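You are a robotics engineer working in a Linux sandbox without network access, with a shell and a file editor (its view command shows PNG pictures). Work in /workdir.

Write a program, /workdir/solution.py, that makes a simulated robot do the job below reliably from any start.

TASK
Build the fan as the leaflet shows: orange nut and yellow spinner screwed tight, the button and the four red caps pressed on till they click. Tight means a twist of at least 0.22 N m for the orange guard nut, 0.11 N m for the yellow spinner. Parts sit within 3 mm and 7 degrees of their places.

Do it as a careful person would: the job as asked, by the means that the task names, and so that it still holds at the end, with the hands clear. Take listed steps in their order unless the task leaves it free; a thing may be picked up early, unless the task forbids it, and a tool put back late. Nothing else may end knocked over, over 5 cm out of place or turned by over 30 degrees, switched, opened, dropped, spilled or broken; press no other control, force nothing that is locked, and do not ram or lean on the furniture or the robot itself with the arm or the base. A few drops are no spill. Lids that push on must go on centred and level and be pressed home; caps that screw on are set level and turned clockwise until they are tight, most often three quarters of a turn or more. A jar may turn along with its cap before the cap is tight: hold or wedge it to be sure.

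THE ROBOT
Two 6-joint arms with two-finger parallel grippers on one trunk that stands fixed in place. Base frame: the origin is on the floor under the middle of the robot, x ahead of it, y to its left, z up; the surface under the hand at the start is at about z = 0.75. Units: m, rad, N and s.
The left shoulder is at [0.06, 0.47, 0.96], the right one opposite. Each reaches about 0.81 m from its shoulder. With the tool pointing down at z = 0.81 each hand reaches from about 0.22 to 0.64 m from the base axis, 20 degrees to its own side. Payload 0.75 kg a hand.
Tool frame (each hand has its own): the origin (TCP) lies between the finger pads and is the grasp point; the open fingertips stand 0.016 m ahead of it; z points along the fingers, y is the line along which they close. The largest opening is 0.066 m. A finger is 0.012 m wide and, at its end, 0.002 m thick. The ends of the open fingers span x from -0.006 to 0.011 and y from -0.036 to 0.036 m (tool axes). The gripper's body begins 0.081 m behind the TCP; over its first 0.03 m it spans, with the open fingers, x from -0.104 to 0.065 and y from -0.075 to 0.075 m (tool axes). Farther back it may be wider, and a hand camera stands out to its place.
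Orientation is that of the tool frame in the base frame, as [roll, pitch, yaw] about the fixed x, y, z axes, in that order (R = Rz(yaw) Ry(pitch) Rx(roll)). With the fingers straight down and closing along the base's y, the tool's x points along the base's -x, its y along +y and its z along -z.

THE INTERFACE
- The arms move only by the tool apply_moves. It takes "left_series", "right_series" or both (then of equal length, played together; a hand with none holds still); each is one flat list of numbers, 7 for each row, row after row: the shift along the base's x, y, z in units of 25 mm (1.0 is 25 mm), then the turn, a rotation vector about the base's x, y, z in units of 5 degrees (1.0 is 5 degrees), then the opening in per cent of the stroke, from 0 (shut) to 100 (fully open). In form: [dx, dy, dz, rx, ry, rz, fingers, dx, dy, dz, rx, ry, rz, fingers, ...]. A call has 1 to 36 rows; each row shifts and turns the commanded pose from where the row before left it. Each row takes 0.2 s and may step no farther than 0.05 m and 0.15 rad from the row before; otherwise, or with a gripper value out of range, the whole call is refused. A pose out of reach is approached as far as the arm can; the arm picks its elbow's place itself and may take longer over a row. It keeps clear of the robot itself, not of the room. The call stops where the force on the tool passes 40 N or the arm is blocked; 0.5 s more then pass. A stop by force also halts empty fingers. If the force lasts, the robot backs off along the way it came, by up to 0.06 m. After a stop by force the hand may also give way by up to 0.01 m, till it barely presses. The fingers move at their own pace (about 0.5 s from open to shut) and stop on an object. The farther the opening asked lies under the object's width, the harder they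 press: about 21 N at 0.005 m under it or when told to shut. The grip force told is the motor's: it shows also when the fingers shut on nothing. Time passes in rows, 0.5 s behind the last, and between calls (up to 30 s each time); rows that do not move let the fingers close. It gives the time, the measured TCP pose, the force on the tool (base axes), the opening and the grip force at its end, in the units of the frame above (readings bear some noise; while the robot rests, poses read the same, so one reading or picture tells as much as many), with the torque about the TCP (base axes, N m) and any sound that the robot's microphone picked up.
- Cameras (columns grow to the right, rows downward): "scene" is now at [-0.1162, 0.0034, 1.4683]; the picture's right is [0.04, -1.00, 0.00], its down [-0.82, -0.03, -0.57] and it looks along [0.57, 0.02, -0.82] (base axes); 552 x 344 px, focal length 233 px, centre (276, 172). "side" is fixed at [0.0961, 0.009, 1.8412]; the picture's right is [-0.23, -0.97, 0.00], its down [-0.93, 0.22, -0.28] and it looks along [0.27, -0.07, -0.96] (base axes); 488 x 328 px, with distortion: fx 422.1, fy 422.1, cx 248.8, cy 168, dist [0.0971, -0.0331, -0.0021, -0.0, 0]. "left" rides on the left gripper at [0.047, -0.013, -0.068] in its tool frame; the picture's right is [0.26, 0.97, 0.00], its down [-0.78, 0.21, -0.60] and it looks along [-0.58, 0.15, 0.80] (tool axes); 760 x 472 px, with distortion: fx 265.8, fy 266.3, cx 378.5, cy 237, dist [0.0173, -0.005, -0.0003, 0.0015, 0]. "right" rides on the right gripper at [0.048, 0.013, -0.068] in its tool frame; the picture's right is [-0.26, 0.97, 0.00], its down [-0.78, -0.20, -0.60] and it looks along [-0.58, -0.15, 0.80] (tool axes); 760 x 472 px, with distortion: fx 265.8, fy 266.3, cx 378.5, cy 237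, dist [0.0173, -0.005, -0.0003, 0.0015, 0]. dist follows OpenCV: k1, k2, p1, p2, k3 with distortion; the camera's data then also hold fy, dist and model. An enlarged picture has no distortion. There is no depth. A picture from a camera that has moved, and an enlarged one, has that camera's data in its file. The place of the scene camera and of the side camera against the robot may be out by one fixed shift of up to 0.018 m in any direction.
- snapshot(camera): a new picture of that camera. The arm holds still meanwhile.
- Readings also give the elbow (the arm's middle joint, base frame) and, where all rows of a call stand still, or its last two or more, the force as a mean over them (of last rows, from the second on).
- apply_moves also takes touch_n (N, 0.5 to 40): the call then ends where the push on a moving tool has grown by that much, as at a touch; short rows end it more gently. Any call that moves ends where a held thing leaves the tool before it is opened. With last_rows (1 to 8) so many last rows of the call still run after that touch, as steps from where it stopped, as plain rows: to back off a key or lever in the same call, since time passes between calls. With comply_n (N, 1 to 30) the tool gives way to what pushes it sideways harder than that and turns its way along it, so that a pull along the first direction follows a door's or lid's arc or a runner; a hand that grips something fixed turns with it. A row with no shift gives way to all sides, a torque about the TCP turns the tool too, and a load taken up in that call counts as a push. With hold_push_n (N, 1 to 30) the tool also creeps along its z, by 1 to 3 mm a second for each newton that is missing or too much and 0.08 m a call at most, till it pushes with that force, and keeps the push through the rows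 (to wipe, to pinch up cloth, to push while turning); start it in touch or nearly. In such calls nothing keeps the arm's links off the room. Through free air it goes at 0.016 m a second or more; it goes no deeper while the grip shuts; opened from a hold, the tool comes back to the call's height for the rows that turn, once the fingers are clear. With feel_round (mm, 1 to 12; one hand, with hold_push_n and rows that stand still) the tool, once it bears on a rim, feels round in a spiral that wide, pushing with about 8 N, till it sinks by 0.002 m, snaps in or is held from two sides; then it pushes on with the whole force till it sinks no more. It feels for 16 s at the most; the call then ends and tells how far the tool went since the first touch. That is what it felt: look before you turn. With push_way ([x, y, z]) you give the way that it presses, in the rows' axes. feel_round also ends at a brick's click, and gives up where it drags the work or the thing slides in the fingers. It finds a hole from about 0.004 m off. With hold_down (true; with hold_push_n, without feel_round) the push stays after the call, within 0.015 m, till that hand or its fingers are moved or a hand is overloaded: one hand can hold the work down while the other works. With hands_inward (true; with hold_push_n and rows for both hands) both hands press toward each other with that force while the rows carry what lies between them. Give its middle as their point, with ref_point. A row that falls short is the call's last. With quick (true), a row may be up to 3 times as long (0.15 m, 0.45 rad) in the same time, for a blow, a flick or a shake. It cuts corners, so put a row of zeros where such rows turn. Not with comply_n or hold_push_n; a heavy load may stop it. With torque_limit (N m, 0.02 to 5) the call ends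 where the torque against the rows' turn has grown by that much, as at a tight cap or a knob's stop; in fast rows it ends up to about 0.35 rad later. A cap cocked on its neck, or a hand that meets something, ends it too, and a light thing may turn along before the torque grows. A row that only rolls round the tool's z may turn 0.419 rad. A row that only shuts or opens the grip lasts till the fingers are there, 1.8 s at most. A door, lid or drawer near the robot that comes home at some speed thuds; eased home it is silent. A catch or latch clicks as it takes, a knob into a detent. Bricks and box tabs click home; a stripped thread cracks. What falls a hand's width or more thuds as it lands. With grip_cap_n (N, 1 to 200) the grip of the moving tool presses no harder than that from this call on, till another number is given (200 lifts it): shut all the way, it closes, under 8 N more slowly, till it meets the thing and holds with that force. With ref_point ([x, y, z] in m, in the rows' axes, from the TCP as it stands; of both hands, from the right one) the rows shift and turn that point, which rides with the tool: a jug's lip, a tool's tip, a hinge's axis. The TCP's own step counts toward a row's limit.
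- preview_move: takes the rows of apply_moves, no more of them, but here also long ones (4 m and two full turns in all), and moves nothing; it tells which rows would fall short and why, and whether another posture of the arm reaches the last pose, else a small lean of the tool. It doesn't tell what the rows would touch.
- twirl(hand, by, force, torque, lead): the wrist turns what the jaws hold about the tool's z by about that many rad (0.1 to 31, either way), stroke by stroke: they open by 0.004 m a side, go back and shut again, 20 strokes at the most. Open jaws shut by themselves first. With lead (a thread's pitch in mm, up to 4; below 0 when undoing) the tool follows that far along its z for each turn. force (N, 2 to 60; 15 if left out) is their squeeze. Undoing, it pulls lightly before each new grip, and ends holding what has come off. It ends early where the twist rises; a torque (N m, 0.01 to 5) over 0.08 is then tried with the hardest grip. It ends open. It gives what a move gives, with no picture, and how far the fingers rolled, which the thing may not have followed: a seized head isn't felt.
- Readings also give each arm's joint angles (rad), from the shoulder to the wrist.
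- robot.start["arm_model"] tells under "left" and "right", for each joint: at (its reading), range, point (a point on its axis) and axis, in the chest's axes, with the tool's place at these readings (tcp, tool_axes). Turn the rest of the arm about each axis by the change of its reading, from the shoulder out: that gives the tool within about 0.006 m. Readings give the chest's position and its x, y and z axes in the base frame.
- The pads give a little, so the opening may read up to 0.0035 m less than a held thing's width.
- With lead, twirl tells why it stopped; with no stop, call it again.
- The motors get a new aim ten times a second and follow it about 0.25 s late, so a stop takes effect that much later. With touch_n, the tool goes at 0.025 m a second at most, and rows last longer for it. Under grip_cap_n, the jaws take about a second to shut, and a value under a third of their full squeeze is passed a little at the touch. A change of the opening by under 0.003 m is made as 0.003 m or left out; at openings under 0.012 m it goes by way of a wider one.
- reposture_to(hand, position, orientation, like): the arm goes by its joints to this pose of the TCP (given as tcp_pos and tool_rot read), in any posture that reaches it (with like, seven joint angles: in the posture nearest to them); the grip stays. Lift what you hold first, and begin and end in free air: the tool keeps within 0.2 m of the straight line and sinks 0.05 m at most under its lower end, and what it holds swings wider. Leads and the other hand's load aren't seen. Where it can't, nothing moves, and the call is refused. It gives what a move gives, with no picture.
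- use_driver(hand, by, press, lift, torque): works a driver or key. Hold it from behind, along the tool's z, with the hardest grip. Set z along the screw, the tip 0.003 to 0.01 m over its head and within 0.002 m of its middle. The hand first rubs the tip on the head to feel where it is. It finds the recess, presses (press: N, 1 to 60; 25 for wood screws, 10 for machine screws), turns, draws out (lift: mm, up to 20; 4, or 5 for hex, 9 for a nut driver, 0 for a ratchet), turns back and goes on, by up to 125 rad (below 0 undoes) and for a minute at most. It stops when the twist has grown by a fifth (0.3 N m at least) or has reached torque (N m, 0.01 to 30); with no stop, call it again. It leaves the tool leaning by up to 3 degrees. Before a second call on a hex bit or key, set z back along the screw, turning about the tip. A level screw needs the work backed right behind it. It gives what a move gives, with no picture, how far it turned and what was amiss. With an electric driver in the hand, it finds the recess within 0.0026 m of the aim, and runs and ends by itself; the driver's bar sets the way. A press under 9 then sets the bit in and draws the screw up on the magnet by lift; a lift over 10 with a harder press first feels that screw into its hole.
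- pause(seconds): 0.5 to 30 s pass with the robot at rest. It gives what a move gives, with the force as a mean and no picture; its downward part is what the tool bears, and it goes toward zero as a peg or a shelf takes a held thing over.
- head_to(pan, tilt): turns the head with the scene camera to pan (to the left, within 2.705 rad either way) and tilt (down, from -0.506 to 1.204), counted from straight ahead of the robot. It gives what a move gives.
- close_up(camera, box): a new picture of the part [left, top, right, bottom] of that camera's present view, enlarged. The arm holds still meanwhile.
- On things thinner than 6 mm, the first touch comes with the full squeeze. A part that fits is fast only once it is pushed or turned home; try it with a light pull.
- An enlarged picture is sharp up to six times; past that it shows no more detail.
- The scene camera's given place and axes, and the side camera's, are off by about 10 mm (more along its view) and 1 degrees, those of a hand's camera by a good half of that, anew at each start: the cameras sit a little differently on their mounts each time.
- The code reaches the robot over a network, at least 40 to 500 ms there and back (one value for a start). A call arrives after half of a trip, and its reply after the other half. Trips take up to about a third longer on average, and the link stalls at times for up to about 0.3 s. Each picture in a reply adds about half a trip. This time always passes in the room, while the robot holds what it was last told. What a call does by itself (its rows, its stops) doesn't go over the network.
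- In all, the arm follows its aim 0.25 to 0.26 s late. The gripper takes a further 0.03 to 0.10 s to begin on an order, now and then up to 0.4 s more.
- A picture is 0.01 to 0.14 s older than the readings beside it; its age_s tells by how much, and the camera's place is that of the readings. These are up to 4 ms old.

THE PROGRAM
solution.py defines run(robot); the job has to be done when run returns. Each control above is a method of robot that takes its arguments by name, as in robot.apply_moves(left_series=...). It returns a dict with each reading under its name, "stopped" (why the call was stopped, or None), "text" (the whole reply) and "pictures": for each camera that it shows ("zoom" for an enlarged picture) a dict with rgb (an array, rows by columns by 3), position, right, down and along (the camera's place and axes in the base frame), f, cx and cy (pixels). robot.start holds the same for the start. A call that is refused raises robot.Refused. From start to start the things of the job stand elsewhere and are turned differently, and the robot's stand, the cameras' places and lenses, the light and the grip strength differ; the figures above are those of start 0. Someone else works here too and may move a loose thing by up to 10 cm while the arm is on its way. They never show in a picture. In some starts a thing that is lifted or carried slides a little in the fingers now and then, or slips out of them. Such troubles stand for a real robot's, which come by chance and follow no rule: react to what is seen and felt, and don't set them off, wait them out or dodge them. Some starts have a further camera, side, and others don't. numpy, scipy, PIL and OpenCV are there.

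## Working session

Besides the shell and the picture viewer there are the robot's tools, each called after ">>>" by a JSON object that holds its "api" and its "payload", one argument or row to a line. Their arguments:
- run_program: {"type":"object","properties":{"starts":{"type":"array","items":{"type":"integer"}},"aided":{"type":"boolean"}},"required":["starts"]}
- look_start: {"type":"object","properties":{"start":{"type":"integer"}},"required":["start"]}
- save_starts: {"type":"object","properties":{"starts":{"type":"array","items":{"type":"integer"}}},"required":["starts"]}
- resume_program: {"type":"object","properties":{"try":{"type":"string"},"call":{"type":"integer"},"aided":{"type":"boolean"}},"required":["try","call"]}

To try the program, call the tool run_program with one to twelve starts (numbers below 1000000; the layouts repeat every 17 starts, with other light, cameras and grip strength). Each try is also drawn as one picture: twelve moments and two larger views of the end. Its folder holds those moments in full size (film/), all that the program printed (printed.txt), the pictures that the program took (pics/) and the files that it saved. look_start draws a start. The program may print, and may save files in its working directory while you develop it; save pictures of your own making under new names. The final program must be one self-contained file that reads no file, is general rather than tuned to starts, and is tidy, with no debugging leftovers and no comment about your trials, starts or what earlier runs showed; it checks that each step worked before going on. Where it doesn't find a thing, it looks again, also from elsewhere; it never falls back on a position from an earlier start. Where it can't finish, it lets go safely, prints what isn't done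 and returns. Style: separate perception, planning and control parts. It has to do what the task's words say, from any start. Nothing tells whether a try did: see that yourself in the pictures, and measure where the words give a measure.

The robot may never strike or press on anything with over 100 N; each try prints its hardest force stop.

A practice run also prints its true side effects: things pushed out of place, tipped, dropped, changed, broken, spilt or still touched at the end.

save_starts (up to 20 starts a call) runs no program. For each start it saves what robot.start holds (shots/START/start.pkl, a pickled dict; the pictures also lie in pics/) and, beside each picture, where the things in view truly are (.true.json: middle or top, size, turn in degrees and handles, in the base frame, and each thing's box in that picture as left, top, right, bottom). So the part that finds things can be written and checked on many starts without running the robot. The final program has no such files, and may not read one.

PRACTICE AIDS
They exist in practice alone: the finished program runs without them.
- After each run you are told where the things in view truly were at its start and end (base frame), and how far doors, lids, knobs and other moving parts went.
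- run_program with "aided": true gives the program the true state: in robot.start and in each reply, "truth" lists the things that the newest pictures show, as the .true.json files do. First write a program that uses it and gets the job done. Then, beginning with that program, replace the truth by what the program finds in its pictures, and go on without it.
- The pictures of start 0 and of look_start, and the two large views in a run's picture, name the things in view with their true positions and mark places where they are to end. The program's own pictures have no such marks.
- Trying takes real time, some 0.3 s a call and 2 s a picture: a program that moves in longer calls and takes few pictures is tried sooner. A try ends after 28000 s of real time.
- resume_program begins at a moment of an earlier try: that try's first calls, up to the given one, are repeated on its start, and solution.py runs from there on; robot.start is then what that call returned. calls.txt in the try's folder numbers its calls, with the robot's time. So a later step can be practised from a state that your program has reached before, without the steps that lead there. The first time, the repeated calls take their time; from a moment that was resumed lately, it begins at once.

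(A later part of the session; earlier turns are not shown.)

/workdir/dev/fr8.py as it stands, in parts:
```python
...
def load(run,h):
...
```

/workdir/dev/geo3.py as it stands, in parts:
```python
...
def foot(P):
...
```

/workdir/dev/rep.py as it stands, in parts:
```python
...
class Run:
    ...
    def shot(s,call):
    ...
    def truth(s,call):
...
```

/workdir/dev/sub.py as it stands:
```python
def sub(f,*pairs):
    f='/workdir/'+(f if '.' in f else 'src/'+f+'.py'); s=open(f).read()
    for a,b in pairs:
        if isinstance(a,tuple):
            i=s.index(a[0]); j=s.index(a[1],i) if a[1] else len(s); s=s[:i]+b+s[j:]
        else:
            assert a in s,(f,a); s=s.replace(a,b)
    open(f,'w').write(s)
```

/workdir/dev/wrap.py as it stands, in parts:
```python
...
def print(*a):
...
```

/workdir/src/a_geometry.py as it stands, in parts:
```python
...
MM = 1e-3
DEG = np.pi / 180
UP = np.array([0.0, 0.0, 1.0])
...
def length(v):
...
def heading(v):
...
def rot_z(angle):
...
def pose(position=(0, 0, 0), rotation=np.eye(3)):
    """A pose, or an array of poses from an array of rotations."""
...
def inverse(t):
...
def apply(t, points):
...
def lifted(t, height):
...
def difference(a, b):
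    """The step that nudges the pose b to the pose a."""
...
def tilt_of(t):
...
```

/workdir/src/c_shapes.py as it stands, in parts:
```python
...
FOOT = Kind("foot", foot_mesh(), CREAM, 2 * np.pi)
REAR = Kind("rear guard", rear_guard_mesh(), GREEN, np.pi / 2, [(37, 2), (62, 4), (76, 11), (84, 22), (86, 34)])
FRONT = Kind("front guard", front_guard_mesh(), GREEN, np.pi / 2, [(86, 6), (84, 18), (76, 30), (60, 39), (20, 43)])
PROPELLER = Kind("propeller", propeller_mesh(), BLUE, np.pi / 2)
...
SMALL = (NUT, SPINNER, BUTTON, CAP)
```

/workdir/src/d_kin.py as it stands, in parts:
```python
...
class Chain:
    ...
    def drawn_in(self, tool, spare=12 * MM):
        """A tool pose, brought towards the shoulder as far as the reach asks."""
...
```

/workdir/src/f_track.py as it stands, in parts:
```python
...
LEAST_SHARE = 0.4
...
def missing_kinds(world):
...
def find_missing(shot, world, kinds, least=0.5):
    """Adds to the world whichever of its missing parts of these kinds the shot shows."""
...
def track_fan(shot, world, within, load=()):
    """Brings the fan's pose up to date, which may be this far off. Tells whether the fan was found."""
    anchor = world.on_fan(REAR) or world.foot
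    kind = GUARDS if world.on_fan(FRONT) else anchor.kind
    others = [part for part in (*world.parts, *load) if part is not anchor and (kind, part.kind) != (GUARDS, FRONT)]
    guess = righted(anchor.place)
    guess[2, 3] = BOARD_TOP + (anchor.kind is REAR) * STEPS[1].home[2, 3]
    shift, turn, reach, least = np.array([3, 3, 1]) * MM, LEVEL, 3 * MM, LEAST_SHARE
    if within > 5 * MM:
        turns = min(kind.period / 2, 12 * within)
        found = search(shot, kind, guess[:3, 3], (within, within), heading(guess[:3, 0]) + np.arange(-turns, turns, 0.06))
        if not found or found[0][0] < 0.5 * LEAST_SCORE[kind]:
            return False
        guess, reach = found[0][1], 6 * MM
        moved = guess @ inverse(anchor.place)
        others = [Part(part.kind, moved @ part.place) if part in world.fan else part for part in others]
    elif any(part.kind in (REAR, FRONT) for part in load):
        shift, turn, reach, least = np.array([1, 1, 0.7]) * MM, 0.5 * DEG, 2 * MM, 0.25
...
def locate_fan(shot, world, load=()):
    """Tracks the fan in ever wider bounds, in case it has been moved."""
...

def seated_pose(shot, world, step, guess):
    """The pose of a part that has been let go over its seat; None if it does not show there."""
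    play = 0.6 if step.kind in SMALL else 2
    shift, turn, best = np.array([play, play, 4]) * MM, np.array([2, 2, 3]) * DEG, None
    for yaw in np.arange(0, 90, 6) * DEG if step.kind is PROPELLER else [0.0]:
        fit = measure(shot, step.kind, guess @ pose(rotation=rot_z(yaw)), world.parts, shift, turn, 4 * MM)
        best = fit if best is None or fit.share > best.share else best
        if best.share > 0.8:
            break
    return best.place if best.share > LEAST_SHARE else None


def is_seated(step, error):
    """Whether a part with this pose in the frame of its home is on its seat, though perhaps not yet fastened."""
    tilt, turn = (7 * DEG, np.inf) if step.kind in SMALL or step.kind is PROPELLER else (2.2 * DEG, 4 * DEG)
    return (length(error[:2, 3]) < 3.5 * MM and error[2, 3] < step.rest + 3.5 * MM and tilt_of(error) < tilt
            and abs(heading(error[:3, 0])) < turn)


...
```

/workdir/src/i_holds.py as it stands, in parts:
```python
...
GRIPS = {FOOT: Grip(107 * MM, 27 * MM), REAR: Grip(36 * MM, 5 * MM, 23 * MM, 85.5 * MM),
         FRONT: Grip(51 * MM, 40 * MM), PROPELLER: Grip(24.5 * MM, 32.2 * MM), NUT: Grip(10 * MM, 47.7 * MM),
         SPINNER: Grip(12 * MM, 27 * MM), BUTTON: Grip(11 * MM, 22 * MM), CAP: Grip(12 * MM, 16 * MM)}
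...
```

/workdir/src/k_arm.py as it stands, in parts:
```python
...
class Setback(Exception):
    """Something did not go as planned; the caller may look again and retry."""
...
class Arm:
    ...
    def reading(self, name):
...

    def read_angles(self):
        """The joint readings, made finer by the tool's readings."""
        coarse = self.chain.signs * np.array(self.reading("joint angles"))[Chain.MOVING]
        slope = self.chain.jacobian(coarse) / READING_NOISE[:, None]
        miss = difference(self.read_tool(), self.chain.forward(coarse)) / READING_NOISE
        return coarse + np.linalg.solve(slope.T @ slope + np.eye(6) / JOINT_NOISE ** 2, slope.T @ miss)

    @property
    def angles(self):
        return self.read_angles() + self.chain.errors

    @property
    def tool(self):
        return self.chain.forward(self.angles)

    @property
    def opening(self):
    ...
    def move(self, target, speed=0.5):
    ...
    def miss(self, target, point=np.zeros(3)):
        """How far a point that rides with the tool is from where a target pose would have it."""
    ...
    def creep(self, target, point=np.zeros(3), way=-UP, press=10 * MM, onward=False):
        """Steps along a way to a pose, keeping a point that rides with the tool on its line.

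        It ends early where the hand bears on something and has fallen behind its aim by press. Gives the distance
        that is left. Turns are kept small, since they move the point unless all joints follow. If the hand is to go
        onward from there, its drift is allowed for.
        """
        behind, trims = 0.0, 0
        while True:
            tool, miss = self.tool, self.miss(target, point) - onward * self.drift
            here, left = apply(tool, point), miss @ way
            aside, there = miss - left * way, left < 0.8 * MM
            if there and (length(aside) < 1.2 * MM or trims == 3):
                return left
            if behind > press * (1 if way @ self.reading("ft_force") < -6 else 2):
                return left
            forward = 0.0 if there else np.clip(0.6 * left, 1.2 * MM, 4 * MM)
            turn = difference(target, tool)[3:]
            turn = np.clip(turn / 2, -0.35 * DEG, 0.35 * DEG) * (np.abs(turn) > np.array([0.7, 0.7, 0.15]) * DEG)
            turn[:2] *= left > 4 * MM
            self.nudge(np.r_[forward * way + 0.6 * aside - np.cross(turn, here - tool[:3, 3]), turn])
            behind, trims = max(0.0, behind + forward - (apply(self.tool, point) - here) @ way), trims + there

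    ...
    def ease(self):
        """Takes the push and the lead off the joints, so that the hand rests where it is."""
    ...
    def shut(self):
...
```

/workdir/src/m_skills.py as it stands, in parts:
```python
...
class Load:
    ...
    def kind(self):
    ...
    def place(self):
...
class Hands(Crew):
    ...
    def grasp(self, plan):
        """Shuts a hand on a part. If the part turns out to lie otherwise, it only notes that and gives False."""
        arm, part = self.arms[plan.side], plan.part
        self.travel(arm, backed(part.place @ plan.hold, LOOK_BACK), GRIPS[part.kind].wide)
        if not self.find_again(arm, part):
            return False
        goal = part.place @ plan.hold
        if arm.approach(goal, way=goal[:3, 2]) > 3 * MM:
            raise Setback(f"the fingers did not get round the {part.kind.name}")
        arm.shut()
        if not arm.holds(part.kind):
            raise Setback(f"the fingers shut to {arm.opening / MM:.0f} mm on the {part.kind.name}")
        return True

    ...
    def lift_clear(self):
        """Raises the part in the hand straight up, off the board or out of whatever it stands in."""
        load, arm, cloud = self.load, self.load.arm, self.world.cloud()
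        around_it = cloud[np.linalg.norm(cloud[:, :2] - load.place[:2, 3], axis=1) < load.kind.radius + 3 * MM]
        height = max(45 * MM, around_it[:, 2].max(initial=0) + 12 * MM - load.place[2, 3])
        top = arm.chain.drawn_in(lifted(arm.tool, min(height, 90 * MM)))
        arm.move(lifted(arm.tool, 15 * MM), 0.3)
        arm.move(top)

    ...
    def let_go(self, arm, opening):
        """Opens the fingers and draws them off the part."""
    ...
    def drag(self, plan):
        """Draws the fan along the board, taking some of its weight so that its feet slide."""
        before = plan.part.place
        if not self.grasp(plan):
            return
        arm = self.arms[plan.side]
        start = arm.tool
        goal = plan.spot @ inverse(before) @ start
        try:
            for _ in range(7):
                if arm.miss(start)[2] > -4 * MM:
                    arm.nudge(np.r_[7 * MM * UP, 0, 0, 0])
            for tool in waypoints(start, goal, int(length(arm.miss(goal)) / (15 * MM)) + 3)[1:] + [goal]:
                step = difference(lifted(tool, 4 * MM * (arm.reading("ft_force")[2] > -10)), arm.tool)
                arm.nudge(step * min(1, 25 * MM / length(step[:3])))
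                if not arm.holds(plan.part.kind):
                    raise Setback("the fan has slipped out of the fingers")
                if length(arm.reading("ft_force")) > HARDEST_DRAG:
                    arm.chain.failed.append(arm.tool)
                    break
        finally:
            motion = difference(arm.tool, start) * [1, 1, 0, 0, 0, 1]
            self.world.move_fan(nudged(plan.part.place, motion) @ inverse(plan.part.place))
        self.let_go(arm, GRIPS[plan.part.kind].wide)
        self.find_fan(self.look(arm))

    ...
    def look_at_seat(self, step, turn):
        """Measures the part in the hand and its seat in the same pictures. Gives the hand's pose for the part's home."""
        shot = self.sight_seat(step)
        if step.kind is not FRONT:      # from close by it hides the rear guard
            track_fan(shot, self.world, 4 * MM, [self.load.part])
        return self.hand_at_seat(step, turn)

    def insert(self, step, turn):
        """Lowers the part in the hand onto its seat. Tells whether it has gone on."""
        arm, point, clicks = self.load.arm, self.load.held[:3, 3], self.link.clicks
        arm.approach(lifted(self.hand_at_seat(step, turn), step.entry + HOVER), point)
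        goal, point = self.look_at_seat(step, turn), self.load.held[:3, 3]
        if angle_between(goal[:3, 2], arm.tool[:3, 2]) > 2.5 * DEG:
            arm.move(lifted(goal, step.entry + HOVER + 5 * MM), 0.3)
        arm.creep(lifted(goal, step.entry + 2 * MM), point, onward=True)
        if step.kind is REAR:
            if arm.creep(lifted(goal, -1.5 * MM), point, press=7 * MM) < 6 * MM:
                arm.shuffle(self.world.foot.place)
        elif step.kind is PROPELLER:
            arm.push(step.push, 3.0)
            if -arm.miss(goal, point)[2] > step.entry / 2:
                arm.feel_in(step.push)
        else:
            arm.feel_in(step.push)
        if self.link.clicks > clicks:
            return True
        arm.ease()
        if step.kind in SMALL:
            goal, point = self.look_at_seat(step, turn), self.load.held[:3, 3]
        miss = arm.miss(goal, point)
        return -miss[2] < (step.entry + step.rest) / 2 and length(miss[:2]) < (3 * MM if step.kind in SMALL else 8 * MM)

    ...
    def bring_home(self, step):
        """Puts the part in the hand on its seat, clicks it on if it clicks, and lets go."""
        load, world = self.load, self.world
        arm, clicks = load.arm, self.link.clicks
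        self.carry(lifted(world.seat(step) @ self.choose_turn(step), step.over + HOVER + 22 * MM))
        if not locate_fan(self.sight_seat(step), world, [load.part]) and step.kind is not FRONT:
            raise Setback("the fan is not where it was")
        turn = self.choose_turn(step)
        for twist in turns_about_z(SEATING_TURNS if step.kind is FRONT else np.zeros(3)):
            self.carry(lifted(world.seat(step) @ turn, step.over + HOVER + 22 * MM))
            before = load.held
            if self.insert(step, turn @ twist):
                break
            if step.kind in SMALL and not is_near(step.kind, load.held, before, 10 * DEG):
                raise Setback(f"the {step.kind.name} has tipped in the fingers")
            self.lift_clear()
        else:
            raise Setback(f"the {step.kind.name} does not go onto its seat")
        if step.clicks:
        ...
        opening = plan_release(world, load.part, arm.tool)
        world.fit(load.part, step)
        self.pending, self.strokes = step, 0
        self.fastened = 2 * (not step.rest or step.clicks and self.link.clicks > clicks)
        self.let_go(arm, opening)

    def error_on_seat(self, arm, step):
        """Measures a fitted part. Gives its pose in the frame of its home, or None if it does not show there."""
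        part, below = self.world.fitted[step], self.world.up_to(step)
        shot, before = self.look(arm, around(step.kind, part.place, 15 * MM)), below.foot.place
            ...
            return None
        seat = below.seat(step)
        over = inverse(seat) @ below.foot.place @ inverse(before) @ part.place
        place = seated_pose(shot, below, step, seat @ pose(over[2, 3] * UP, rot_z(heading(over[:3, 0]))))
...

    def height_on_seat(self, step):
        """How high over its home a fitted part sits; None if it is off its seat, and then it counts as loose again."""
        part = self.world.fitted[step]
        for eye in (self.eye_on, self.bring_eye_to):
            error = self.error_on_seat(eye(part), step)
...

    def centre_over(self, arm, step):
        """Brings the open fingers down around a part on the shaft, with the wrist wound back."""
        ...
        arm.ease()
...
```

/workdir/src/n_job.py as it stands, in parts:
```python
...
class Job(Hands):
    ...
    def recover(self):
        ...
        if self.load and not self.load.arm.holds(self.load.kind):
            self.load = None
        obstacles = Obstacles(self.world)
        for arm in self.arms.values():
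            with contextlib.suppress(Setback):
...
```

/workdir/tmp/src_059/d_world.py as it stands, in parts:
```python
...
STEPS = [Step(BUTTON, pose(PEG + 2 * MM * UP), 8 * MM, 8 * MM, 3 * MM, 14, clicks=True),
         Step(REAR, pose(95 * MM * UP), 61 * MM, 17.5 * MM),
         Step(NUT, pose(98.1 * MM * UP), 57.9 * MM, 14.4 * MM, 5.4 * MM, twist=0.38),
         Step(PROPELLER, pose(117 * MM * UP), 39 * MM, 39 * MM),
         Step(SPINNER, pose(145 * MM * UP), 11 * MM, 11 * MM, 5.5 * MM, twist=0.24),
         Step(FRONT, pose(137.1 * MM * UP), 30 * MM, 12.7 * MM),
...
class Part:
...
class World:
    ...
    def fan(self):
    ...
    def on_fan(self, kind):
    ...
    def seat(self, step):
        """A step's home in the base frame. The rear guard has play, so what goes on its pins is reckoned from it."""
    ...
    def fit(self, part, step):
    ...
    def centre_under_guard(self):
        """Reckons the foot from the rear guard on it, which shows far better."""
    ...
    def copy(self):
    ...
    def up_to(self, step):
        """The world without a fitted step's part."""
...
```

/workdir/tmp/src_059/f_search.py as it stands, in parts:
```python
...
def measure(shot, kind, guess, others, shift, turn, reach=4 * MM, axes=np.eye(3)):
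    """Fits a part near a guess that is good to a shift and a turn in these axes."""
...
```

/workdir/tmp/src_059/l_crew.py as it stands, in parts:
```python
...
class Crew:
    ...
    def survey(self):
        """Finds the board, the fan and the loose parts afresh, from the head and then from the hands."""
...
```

```bash
cd /workdir; cp -r src tmp/src_060; cat > tmp/ed.py <<'E'
exec(open('/workdir/dev/sub.py').read())
sub('k_arm',('''    @property
    def drift(self):''','''    def resistance(self, way):
        """The force against a move along a way, with the joints' friction in it."""
        return -float(way @ self.reading("ft_force"))

    @property
    def drift(self):'''),
('''            if behind > press * (1 if way @ self.reading("ft_force") < -6 else 2):
                return left''','''            if behind > np.interp(self.resistance(way), [5.9, 6, 12, 14], [2 * press, press, press, 2 * MM]):
                return left'''))
sub('m_skills',('''            raise Setback(f"the fingers did not get round the {part.kind.name}")
        arm.shut()''','''            raise Setback(f"the fingers did not get round the {part.kind.name}")
        if arm.resistance(goal[:3, 2]) > 8:
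            arm.ease()
        arm.shut()'''),
('''        top = arm.chain.drawn_in(lifted(arm.tool, min(height, 90 * MM)))
        arm.move(lifted(arm.tool, 15 * MM), 0.3)
        arm.move(top)''','''        start = arm.tool
        arm.move(lifted(start, 15 * MM), 0.3)
        if arm.resistance(UP) > 9.5 and arm.miss(start)[2] > -5 * MM:
            self.mislaid = load.plan.step
            self.let_go(arm, GRIPS[load.kind].loose)
            raise Setback(f"the {load.kind.name} is stuck")
        arm.move(arm.chain.drawn_in(lifted(start, min(height, 90 * MM))))'''),
('''    load = None
    pending = None ''','''    load = None
    mislaid = None      # the step whose part has left the hand on its way to its seat
    pending = None '''),
('''        if step.kind is not FRONT:      # from close by it hides the rear guard
            track_fan(shot, self.world, 4 * MM, [self.load.part])''','''        if step.kind in SMALL:
            locate_fan(shot, self.world, [self.load.part])
        elif step.kind is not FRONT:    # from close by it hides the rear guard
            track_fan(shot, self.world, 4 * MM, [self.load.part])'''),
('''        world.fit(load.part, step)
        self.pending, self.strokes = step, 0
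        self.fastened = 2 * (not step.rest or step.clicks and self.link.clicks > clicks)
        self.let_go(arm, opening)
''','''        world.fit(load.part, step)
        self.expect(step, step.clicks and self.link.clicks > clicks)
        self.let_go(arm, opening)

    def expect(self, step, clicked=False):
        """Notes that a step's part is to be looked at on its seat."""
        self.pending, self.strokes, self.fastened = step, 0, 2 * (clicked or not step.rest)
'''),
('''arm.reading("ft_force")[2] > -10''','''arm.resistance(UP) < 10'''))
E
python tmp/ed.py; cat > dev/k1.py <<'E'
exec(open('/workdir/dev/rep.py').read())
np.set_printoptions(precision=1,suppress=True,linewidth=200)
def show(p): return '%s tilt %.1f yaw %.1f'%(p[:3,3]*1e3,tilt_of(p)/DEG,heading(p[:3,0])/DEG)
import glob,re
for d in sorted(glob.glob('/workdir/runs/05[6-9]*')+glob.glob('/workdir/runs/060*')):
    if not os.path.exists(d+'/log.pkl'): continue
    r=Run(os.path.basename(d))
    for s in r.L['shots']:
        w=s['state']['world']
        if s['camera']=='scene' and s['count']>1 and w and len(w['fitted'])==2:
            c=s['state']['call']; j,shot=r.shot(c); w=j.world
            ok=track_fan(shot,w,4*MM) or track_fan(shot,w,130*MM)
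            guard=w.on_fan(REAR); a=w.foot.place.copy()
            t=time.time(); ok2=track_fan(shot,w.up_to(STEPS[1]),130*MM,[guard])
            T=[t for t in r.truth(c) if t['name'].startswith('fan foot')][0]
            print(os.path.basename(d),c,ok,ok2,'by guard',show(a),'alone',show(w.foot.place),'true yaw',T.get('yaw'),'err',(apply(w.foot.place,[.0293,0,.078])-T['centre'])*1e3)
E
python dev/k1.py
```

```text
059_start5 352 True False by guard [ 462.4 -102.1  757.4] tilt 0.9 yaw -158.2 alone [ 462.4 -102.1  757.4] tilt 0.9 yaw -158.2 true yaw -67.0 err [ 2.  -4.3 -0.1]
060_start18 302 True True by guard [418.3  65.9 758. ] tilt 3.7 yaw 65.8 alone [416.5  68.4 756.9] tilt 0.2 yaw -13.9 true yaw 76.0 err [-3.2  0.6  0. ]
060_start21 367 True True by guard [391.2  72.7 757.4] tilt 0.3 yaw -29.6 alone [391.1  71.5 757.5] tilt 0.1 yaw -30.4 true yaw 59.0 err [5.2 1.8 0.5]
```

```bash
cd /workdir; cat > tmp/ed.py <<'E'
exec(open('/workdir/dev/sub.py').read())
sub('f_track',('min(kind.period / 2, 12 * within)','min(kind.period / 2, 25 * within if kind is FOOT else 12 * within)'),
(('def seated_pose','def is_seated'),'''def seated_pose(shot, world, step, known):
    """The pose of a part that was last known to be about on its seat; None if it does not show there."""
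    seat, play, best = world.seat(step), 0.6 if step.kind in SMALL else 2, None
    over = inverse(seat) @ known
    yaws = heading(over[:3, 0]) + np.arange(0, 90 if step.kind is PROPELLER else 1, 6) * DEG
    shift, turn = np.array([play, play, 4]) * MM, np.array([2, 2, 3]) * DEG
    tries = [(seat @ pose(over[2, 3] * UP, rot_z(yaw)), 1, 0) for yaw in yaws]
    for guess, scale, handicap in tries + [(known, 1, 0.1), (known, 2.5, 0.15)] * (step.kind not in SMALL):
        fit = measure(shot, step.kind, guess, world.parts, scale * shift, scale * turn, scale * 4 * MM)
        best = fit if best is None or fit.share > best.share + handicap else best
        if best.share > 0.8:
            break
    return best.place if best.share > LEAST_SHARE else None


'''))
sub('m_skills',(('''        seat = below.seat(step)
        over =''','''    def height_on_seat'''),'''        if step.kind is not REAR or length(difference(below.foot.place, before)[3:]) > 5 * DEG:
            part.place = below.foot.place @ inverse(before) @ part.place
        place = seated_pose(shot, below, step, part.place)
        part.place = part.place if place is None else place
        return None if place is None else inverse(below.seat(step)) @ place

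'''))
E
echo; sed -n '/def error_on_seat/,/def height_on_seat/p' src/m_skills.py | head -3; python dev/tr.py 058_start3 0 2000 0 | grep -n PRINT | cut -c1-150
```

```text
    def error_on_seat(self, arm, step):
        """Measures a fitted part. Gives its pose in the frame of its home, or None if it does not show there."""
        part, below = self.world.fitted[step], self.world.up_to(step)
6:110 PRINT Setback: the fingers shut to 0 mm on the spinner.
30:559 PRINT Setback: the front guard is not on its seat.
32:593 PRINT Setback: the front guard is nowhere to be seen.
34:627 PRINT Setback: the front guard is nowhere to be seen.
```

```bash
cd /workdir; python - <<'E'
s=open('tmp/ed.py').read()
s=s.replace("""        if step.kind is not REAR or length(difference(below.foot.place, before)[3:]) > 5 * DEG:
            part.place = below""","""        part.place = below""")
s+='''
sub('l_crew',("""        find_missing(shot, world, dict.fromkeys(missing_kinds(world)))
        for view, y in""","""        if fan_found and world.fan[-1].kind is REAR:        # no nut holds it on its key yet
            track_fan(shot, world.up_to(STEPS[1]), 130 * MM, world.fan[-1:])
        find_missing(shot, world, dict.fromkeys(missing_kinds(world)))
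        for view, y in"""))
sub('n_job',("""            self.survey()
            self.surveyed = True
""","""            self.take_stock()
"""),
("""    def act(self):""","""    def take_stock(self):
        \\"\\"\\"Finds everything afresh. A part may have dropped onto its seat, or have been jolted off it.\\"\\"\\"
        world = self.world
        self.survey()
        step, self.mislaid, self.surveyed = self.mislaid, None, True
        if step and step.kind in missing_kinds(world):
            world.fit(Part(step.kind, lifted(world.seat(step), step.rest)), step)
            self.expect(step)
        elif not self.pending:
            for step in list(world.fitted)[-1:]:
                if not step.rest:
                    self.expect(step)

    def act(self):"""),
("""            self.load = None
        obstacles""","""            self.mislaid, self.load = self.load.plan.step, None
        obstacles"""))
'''
open('tmp/ed.py','w').write(s)
E
python tmp/ed.py; python dev/tr.py 058_start3 520 560 1 | cut -c1-170 | tail -24
```

```text
532  0.67/216 front guard [404.6 -62.3 957.8] tilt 0.4 yaw -21.1 err [-1.6 1.7 -0.2] tilt 0 yaw 69.0
532  0.71/230 front guard [404.6 -62.3 957.8] tilt 0.4 yaw -23.7 err [-1.6 1.7 -0.2] tilt 0 yaw 69.0
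532 -> held [11.6 -0.2 59.6] [-8.1 0.2 -56.7] o 38.5
532 ->
532  0.56/149 rear guard [406.2 -65.1 851.5] tilt 0.8 yaw 158.5 err [-1.1 1.1 -0.1] tilt 1 yaw 151.0
533 insert front guard [0 0 0]
540 creep left 0.2 miss [-1.4 1.2 -0.2] turn [-0.4 0.2 0.1] Fz 1.7
541  0.65/210 front guard [406.1 -65.3 918.3] tilt 0.7 yaw -21.8 err [-1.2 1.7 -0.7] tilt 1 yaw 71.0
541  0.64/203 front guard [406.1 -65.3 918.3] tilt 0.7 yaw -24.0 err [-1.2 1.7 -0.7] tilt 1 yaw 71.0
541 -> held [11.6 -0.2 59.6] [-8.1 0.2 -56.7] o 38.5
541 ->
550 creep left 0.7 miss [-0.7 0.1 -0.7] turn [-0.2 0.6 -0.1] Fz 1.2
551 push 4.0 0.4 {'feel_round': 4.0} moved [1.2 -6 -15.9 0.3 -0.3 -0.3] Fz 0.8 ['[0.001, -0.0061, -0.0008]']
551 -> -0.0005
555 === act 17 cpu 121 wall 993
555 height_on_seat front guard
556  0.43/89 rear guard [406.4 -65.4 851.4] tilt 0.6 yaw 158.5 err [-0.8 -0.2 -0.2] tilt 1 yaw 151.0
556  0.64/164 front guard [405.8 -71.5 893.4] tilt 1.2 yaw 158.6 err [-1.5 1 -0.7] tilt 1 yaw 73.0
559  0.49/102 rear guard [406.6 -66.2 851.3] tilt 0.5 yaw 158.3 err [-0.3 -0.9 -0.3] tilt 1 yaw 151.0
559  0.36/108 front guard [406.7 -65.3 887.9] tilt 2.8 yaw 158.2 err [0.3 8 -6.2] tilt 1 yaw 73.0
559 PRINT Setback: the front guard is not on its seat.
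559 recover
559 === act 18 cpu 121 wall 997
559 survey
```

```bash
cd /workdir; cat > tmp/ed.py <<'E'
exec(open('/workdir/dev/sub.py').read())
sub('m_skills',(('''        part = self.world.fitted[step]
        for eye in''','''    def centre_over'''),'''        part, seen = self.world.fitted[step], False
        for eye in (self.eye_on, self.bring_eye_to):
            error = self.error_on_seat(eye(part), step)
            seen |= error is not None
            if error is not None and (is_seated(step, error) or self.fastened and step.rest):
                if step.kind is REAR:
                    self.world.centre_under_guard()
                return error[2, 3]
        self.world.loose += [part] * seen
        del self.world.fitted[step]
        return None

'''))
E
python tmp/ed.py; python dev/build.py 'stop=D.setbacks>=8 or len(j_steps(s))<=6' resume=060_start18:9 2>&1 | tail -2; sed -n 1,40p dev/build.py
```

```text
resume at call 297
3044 lines
"""build.py [final] | [stop=EXPR] [resume=RUN:ACT] [extra=FILE]"""
import sys,glob,pickle,base64,zlib,re
o=dict(a.split('=',1) for a in sys.argv[1:] if '=' in a)
s='\n\n\n'.join(open(f).read().strip('\n') for f in sorted(glob.glob('/workdir/src/[a-z]_*.py')))+'\n'
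if 'final' not in sys.argv:
    r=None
    if 'resume' in o:
        run,k=o['resume'].split(':'); L=pickle.load(open(glob.glob(f'/workdir/runs/{run}*')[0]+'/log.pkl','rb')); d=L['shots'][int(k[1:])]['state'] if k[0]=='s' else L['states'][int(k)]; r=base64.b64encode(zlib.compress(pickle.dumps(d))).decode(); print('resume at call',d['call'])
    s+=open('/workdir/dev/wrap.py').read().replace('@RESUME@',repr(r)).replace('@STOP@',repr(o.get('stop')))
    if 'extra' in o: s+=open(o['extra']).read()
compile(s,'solution.py','exec'); open('/workdir/solution.py','w').write(s); print(len(s.split('\n')),'lines')
```

```bash
cd /workdir; python dev/build.py 'stop=D.setbacks>=5 or (len(s.world.steps_left)<=7 and not s.pending)' resume=060_start18:9
```

```text
resume at call 297
3044 lines
```

>>> {"api": "resume_program", "payload": {
  "try": "060_start18",
  "call": 297,
  "aided": true
}}

```text
start 18: the program ran to its end; ended at 972 s after 300 calls; force stops 1, the hardest at 40 N; side effects: none; picture: runs/061_start18/film.png
truly, at the start (base frame, m): fan foot with motor middle [0.57, 0.133, 0.835], turned 93.0 degrees; rear guard middle [0.55, 0.46, 0.785], turned -90.0 degrees; blue propeller middle [0.42, 0.315, 0.771], turned -90.0 degrees; front guard middle [0.55, -0.14, 0.785], turned -90.0 degrees; black push button middle [0.343, 0.2, 0.766], turned 129.0 degrees; orange guard nut middle [0.585, 0.018, 0.764], turned 38.0 degrees; yellow spinner middle [0.343, -0.16, 0.768], turned -38.0 degrees; red guard cap middle [0.319, -0.048, 0.758], turned 94.0 degrees; red guard cap middle [0.474, -0.284, 0.759], turned 68.0 degrees; red guard cap middle [0.378, -0.098, 0.766], turned -32.0 degrees; red guard cap middle [0.418, -0.171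, 0.766], turned -108.0 degrees; fan parts board middle [0.495, 0.16, 0.754], turned -90.0 degrees
truly, at the end (base frame, m): fan foot with motor middle [0.466, 0.107, 0.835], turned 123.0 degrees; rear guard middle [0.44, 0.092, 0.88], turned 124.0 degrees; blue propeller middle [0.42, 0.315, 0.771], turned -90.0 degrees; front guard middle [0.601, -0.236, 0.783], turned -135.0 degrees; black push button middle [0.524, 0.147, 0.788], turned -128.0 degrees; orange guard nut middle [0.441, 0.092, 0.862], turned 70.0 degrees; yellow spinner middle [0.418, -0.065, 0.768], turned 22.0 degrees; red guard cap middle [0.319, -0.048, 0.758], turned 94.0 degrees; red guard cap middle [0.474, -0.284, 0.759], turned 68.0 degrees; red guard cap middle [0.378, -0.098, 0.766], turned -32.0 degrees; red guard cap middle [0.418, -0.171, 0.766], turned -108.0 degrees; fan parts board middle [0.495, 0.16, 0.754], turned -90.0 degrees; clothes peg jaw middle [0.55, -0.529, 0.86], turned to -0.0 degrees (shut 0.0, open 18.0); clothes peg middle [0.561, -0.529, 0.86], turned -89.0 degrees; clothes peg middle [0.549, -0.618, 0.86], turned -85.0 degrees; clothes peg jaw middle [0.589, -0.529, 0.86], turned to -0.0 degrees (shut 0.0, open 18.0)
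truly, parts that move: clothes peg jaw turns from 0 (shut) to 18 (open) degrees: -0 at the start, -0 to -0 on the way, -0 at the end; clothes peg jaw turns from 0 (shut) to 18 (open) degrees: -0 at the start, -0 to -0 on the way, -0 at the end; clothes peg jaw turns from 0 (shut) to 18 (open) degrees: -0 at the start, -0 to -0 on the way, -0 at the end; clothes peg jaw turns from 0 (shut) to 18 (open) degrees: -0 at the start, -0 to -0 on the way, -0 at the end; clothes peg jaw turns from 0 (shut) to 18 (open) degrees: -0 at the start, -0 to -0 on the way, -0 at the end
306 Setback: the rear guard is not on its seat.
halted
calls 300 cpu 21 wall 438
```

```bash
cd /workdir; python dev/build.py 'stop=D.setbacks>=3 or (len(s.world.steps_left)<=7)' resume=060_start18:7
```

```text
resume at call 236
3044 lines
```

>>> {"api": "resume_program", "payload": {
  "try": "060_start18",
  "call": 236,
  "aided": true
}}

```text
start 18: the program ran to its end; ended at 478 s after 44 calls; force stops 0; side effects: none; picture: runs/062_start18/film.png
truly, at the start (base frame, m): fan foot with motor middle [0.57, 0.133, 0.835], turned 93.0 degrees; rear guard middle [0.55, 0.46, 0.785], turned -90.0 degrees; blue propeller middle [0.42, 0.315, 0.771], turned -90.0 degrees; front guard middle [0.55, -0.14, 0.785], turned -90.0 degrees; black push button middle [0.343, 0.2, 0.766], turned 129.0 degrees; orange guard nut middle [0.585, 0.018, 0.764], turned 38.0 degrees; yellow spinner middle [0.343, -0.16, 0.768], turned -38.0 degrees; red guard cap middle [0.319, -0.048, 0.758], turned 94.0 degrees; red guard cap middle [0.474, -0.284, 0.759], turned 68.0 degrees; red guard cap middle [0.378, -0.098, 0.766], turned -32.0 degrees; red guard cap middle [0.418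, -0.171, 0.766], turned -108.0 degrees; fan parts board middle [0.495, 0.16, 0.754], turned -90.0 degrees
truly, at the end (base frame, m): fan foot with motor middle [0.459, 0.094, 0.835], turned 139.0 degrees; rear guard middle [0.438, 0.073, 0.88], turned -131.0 degrees; blue propeller middle [0.42, 0.315, 0.771], turned -90.0 degrees; front guard middle [0.601, -0.236, 0.784], turned -135.0 degrees; black push button middle [0.504, 0.148, 0.788], turned -113.0 degrees; orange guard nut middle [0.438, 0.073, 0.868], turned 63.0 degrees; yellow spinner middle [0.343, -0.16, 0.768], turned -38.0 degrees; red guard cap middle [0.319, -0.048, 0.758], turned 94.0 degrees; red guard cap middle [0.474, -0.284, 0.759], turned 68.0 degrees; red guard cap middle [0.378, -0.098, 0.766], turned -32.0 degrees; red guard cap middle [0.418, -0.171, 0.766], turned -108.0 degrees; fan parts board middle [0.495, 0.16, 0.754], turned -90.0 degrees; desk fan leaflet middle [0.808, 0.219, 0.883], turned -92.0 degrees
truly, parts that move: clothes peg jaw turns from 0 (shut) to 18 (open) degrees: -0 at the start, -0 to -0 on the way, -0 at the end; clothes peg jaw turns from 0 (shut) to 18 (open) degrees: -0 at the start, -0 to -0 on the way, -0 at the end; clothes peg jaw turns from 0 (shut) to 18 (open) degrees: -0 at the start, -0 to -0 on the way, -0 at the end; clothes peg jaw turns from 0 (shut) to 18 (open) degrees: -0 at the start, -0 to -0 on the way, -0 at the end
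halted
calls 44 cpu 5 wall 166
```

```bash
cd /workdir; python dev/tr.py 062_start18 260 300 1 | cut -c1-170 | tail -22
```

```text
267 creep left -1.0 miss [-0.7 0.4 1] turn [-0.2 0.6 0.1] Fz 0.9
269  0.56/407 nut [447 73.3 880.3] tilt 0.7 yaw 30.2 err [-2 0.3 -1.7] tilt 1
269  0.57/410 nut [447 73.3 880.2] tilt 0.8 yaw 28.8 err [-2.1 0.3 -1.8] tilt 1
269  0.56/405 nut [447 73.2 880.3] tilt 0.6 yaw 29.9 err [-2 0.3 -1.7] tilt 1
269  0.56/407 nut [447.1 73.3 880.3] tilt 1.0 yaw 29.6 err [-2 0.3 -1.7] tilt 1
269 -> held [-3.5 -0.2 21.8] [25.7 -0.4 -51.2] o 45.4
269 ->
269  0.95/392 rear guard [445.9 73.1 852] tilt 0.2 yaw 40.4 err [-2.1 0.2 -0.6] tilt 0 yaw -139.0
269  0.95/392 rear guard [445.9 73.1 852] tilt 0.2 yaw 40.4 err [-2.1 0.2 -0.6] tilt 0 yaw -139.0
272 creep left 0.2 miss [0.2 1.8 -0.2] turn [0.1 0.7 0.1] Fz -0.6
273 push 4.0 0.4 {'feel_round': 4.0} moved [-10 1 -13.3 2.6 -2.1 0.7] Fz 3.1 ['[-0.0096, -0.0003, -0.0005]']
276  0.62/397 nut [435.7 73.8 859.4] tilt 0.7 yaw 31.0 err [-2.3 0.9 -1.6] tilt 0
276  0.62/396 nut [435.7 73.8 859.4] tilt 0.8 yaw 29.7 err [-2.3 0.9 -1.6] tilt 0
276  0.63/399 nut [435.7 73.8 859.4] tilt 1.0 yaw 30.7 err [-2.3 0.9 -1.6] tilt 0
276  0.48/303 nut [436.9 74.8 862] tilt 13.3 yaw 30.0 err [-2.2 0.6 0.8] tilt 0
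276 -> held [-4.2 -0.3 21.4] [29.2 -0.5 -49.3] o 45.4
276 ->
276  0.93/425 rear guard [435.9 73.6 852.3] tilt 0.1 yaw 34.6 err [-2.2 0.6 -0.3] tilt 0 yaw -131.0
280 === act 1 cpu 5 wall 166
280 end cpu 5 wall 166
```

```bash
cd /workdir; python dev/build.py 'stop=D.setbacks>=8 or len(D.states)>60'
```

```text
3044 lines
```

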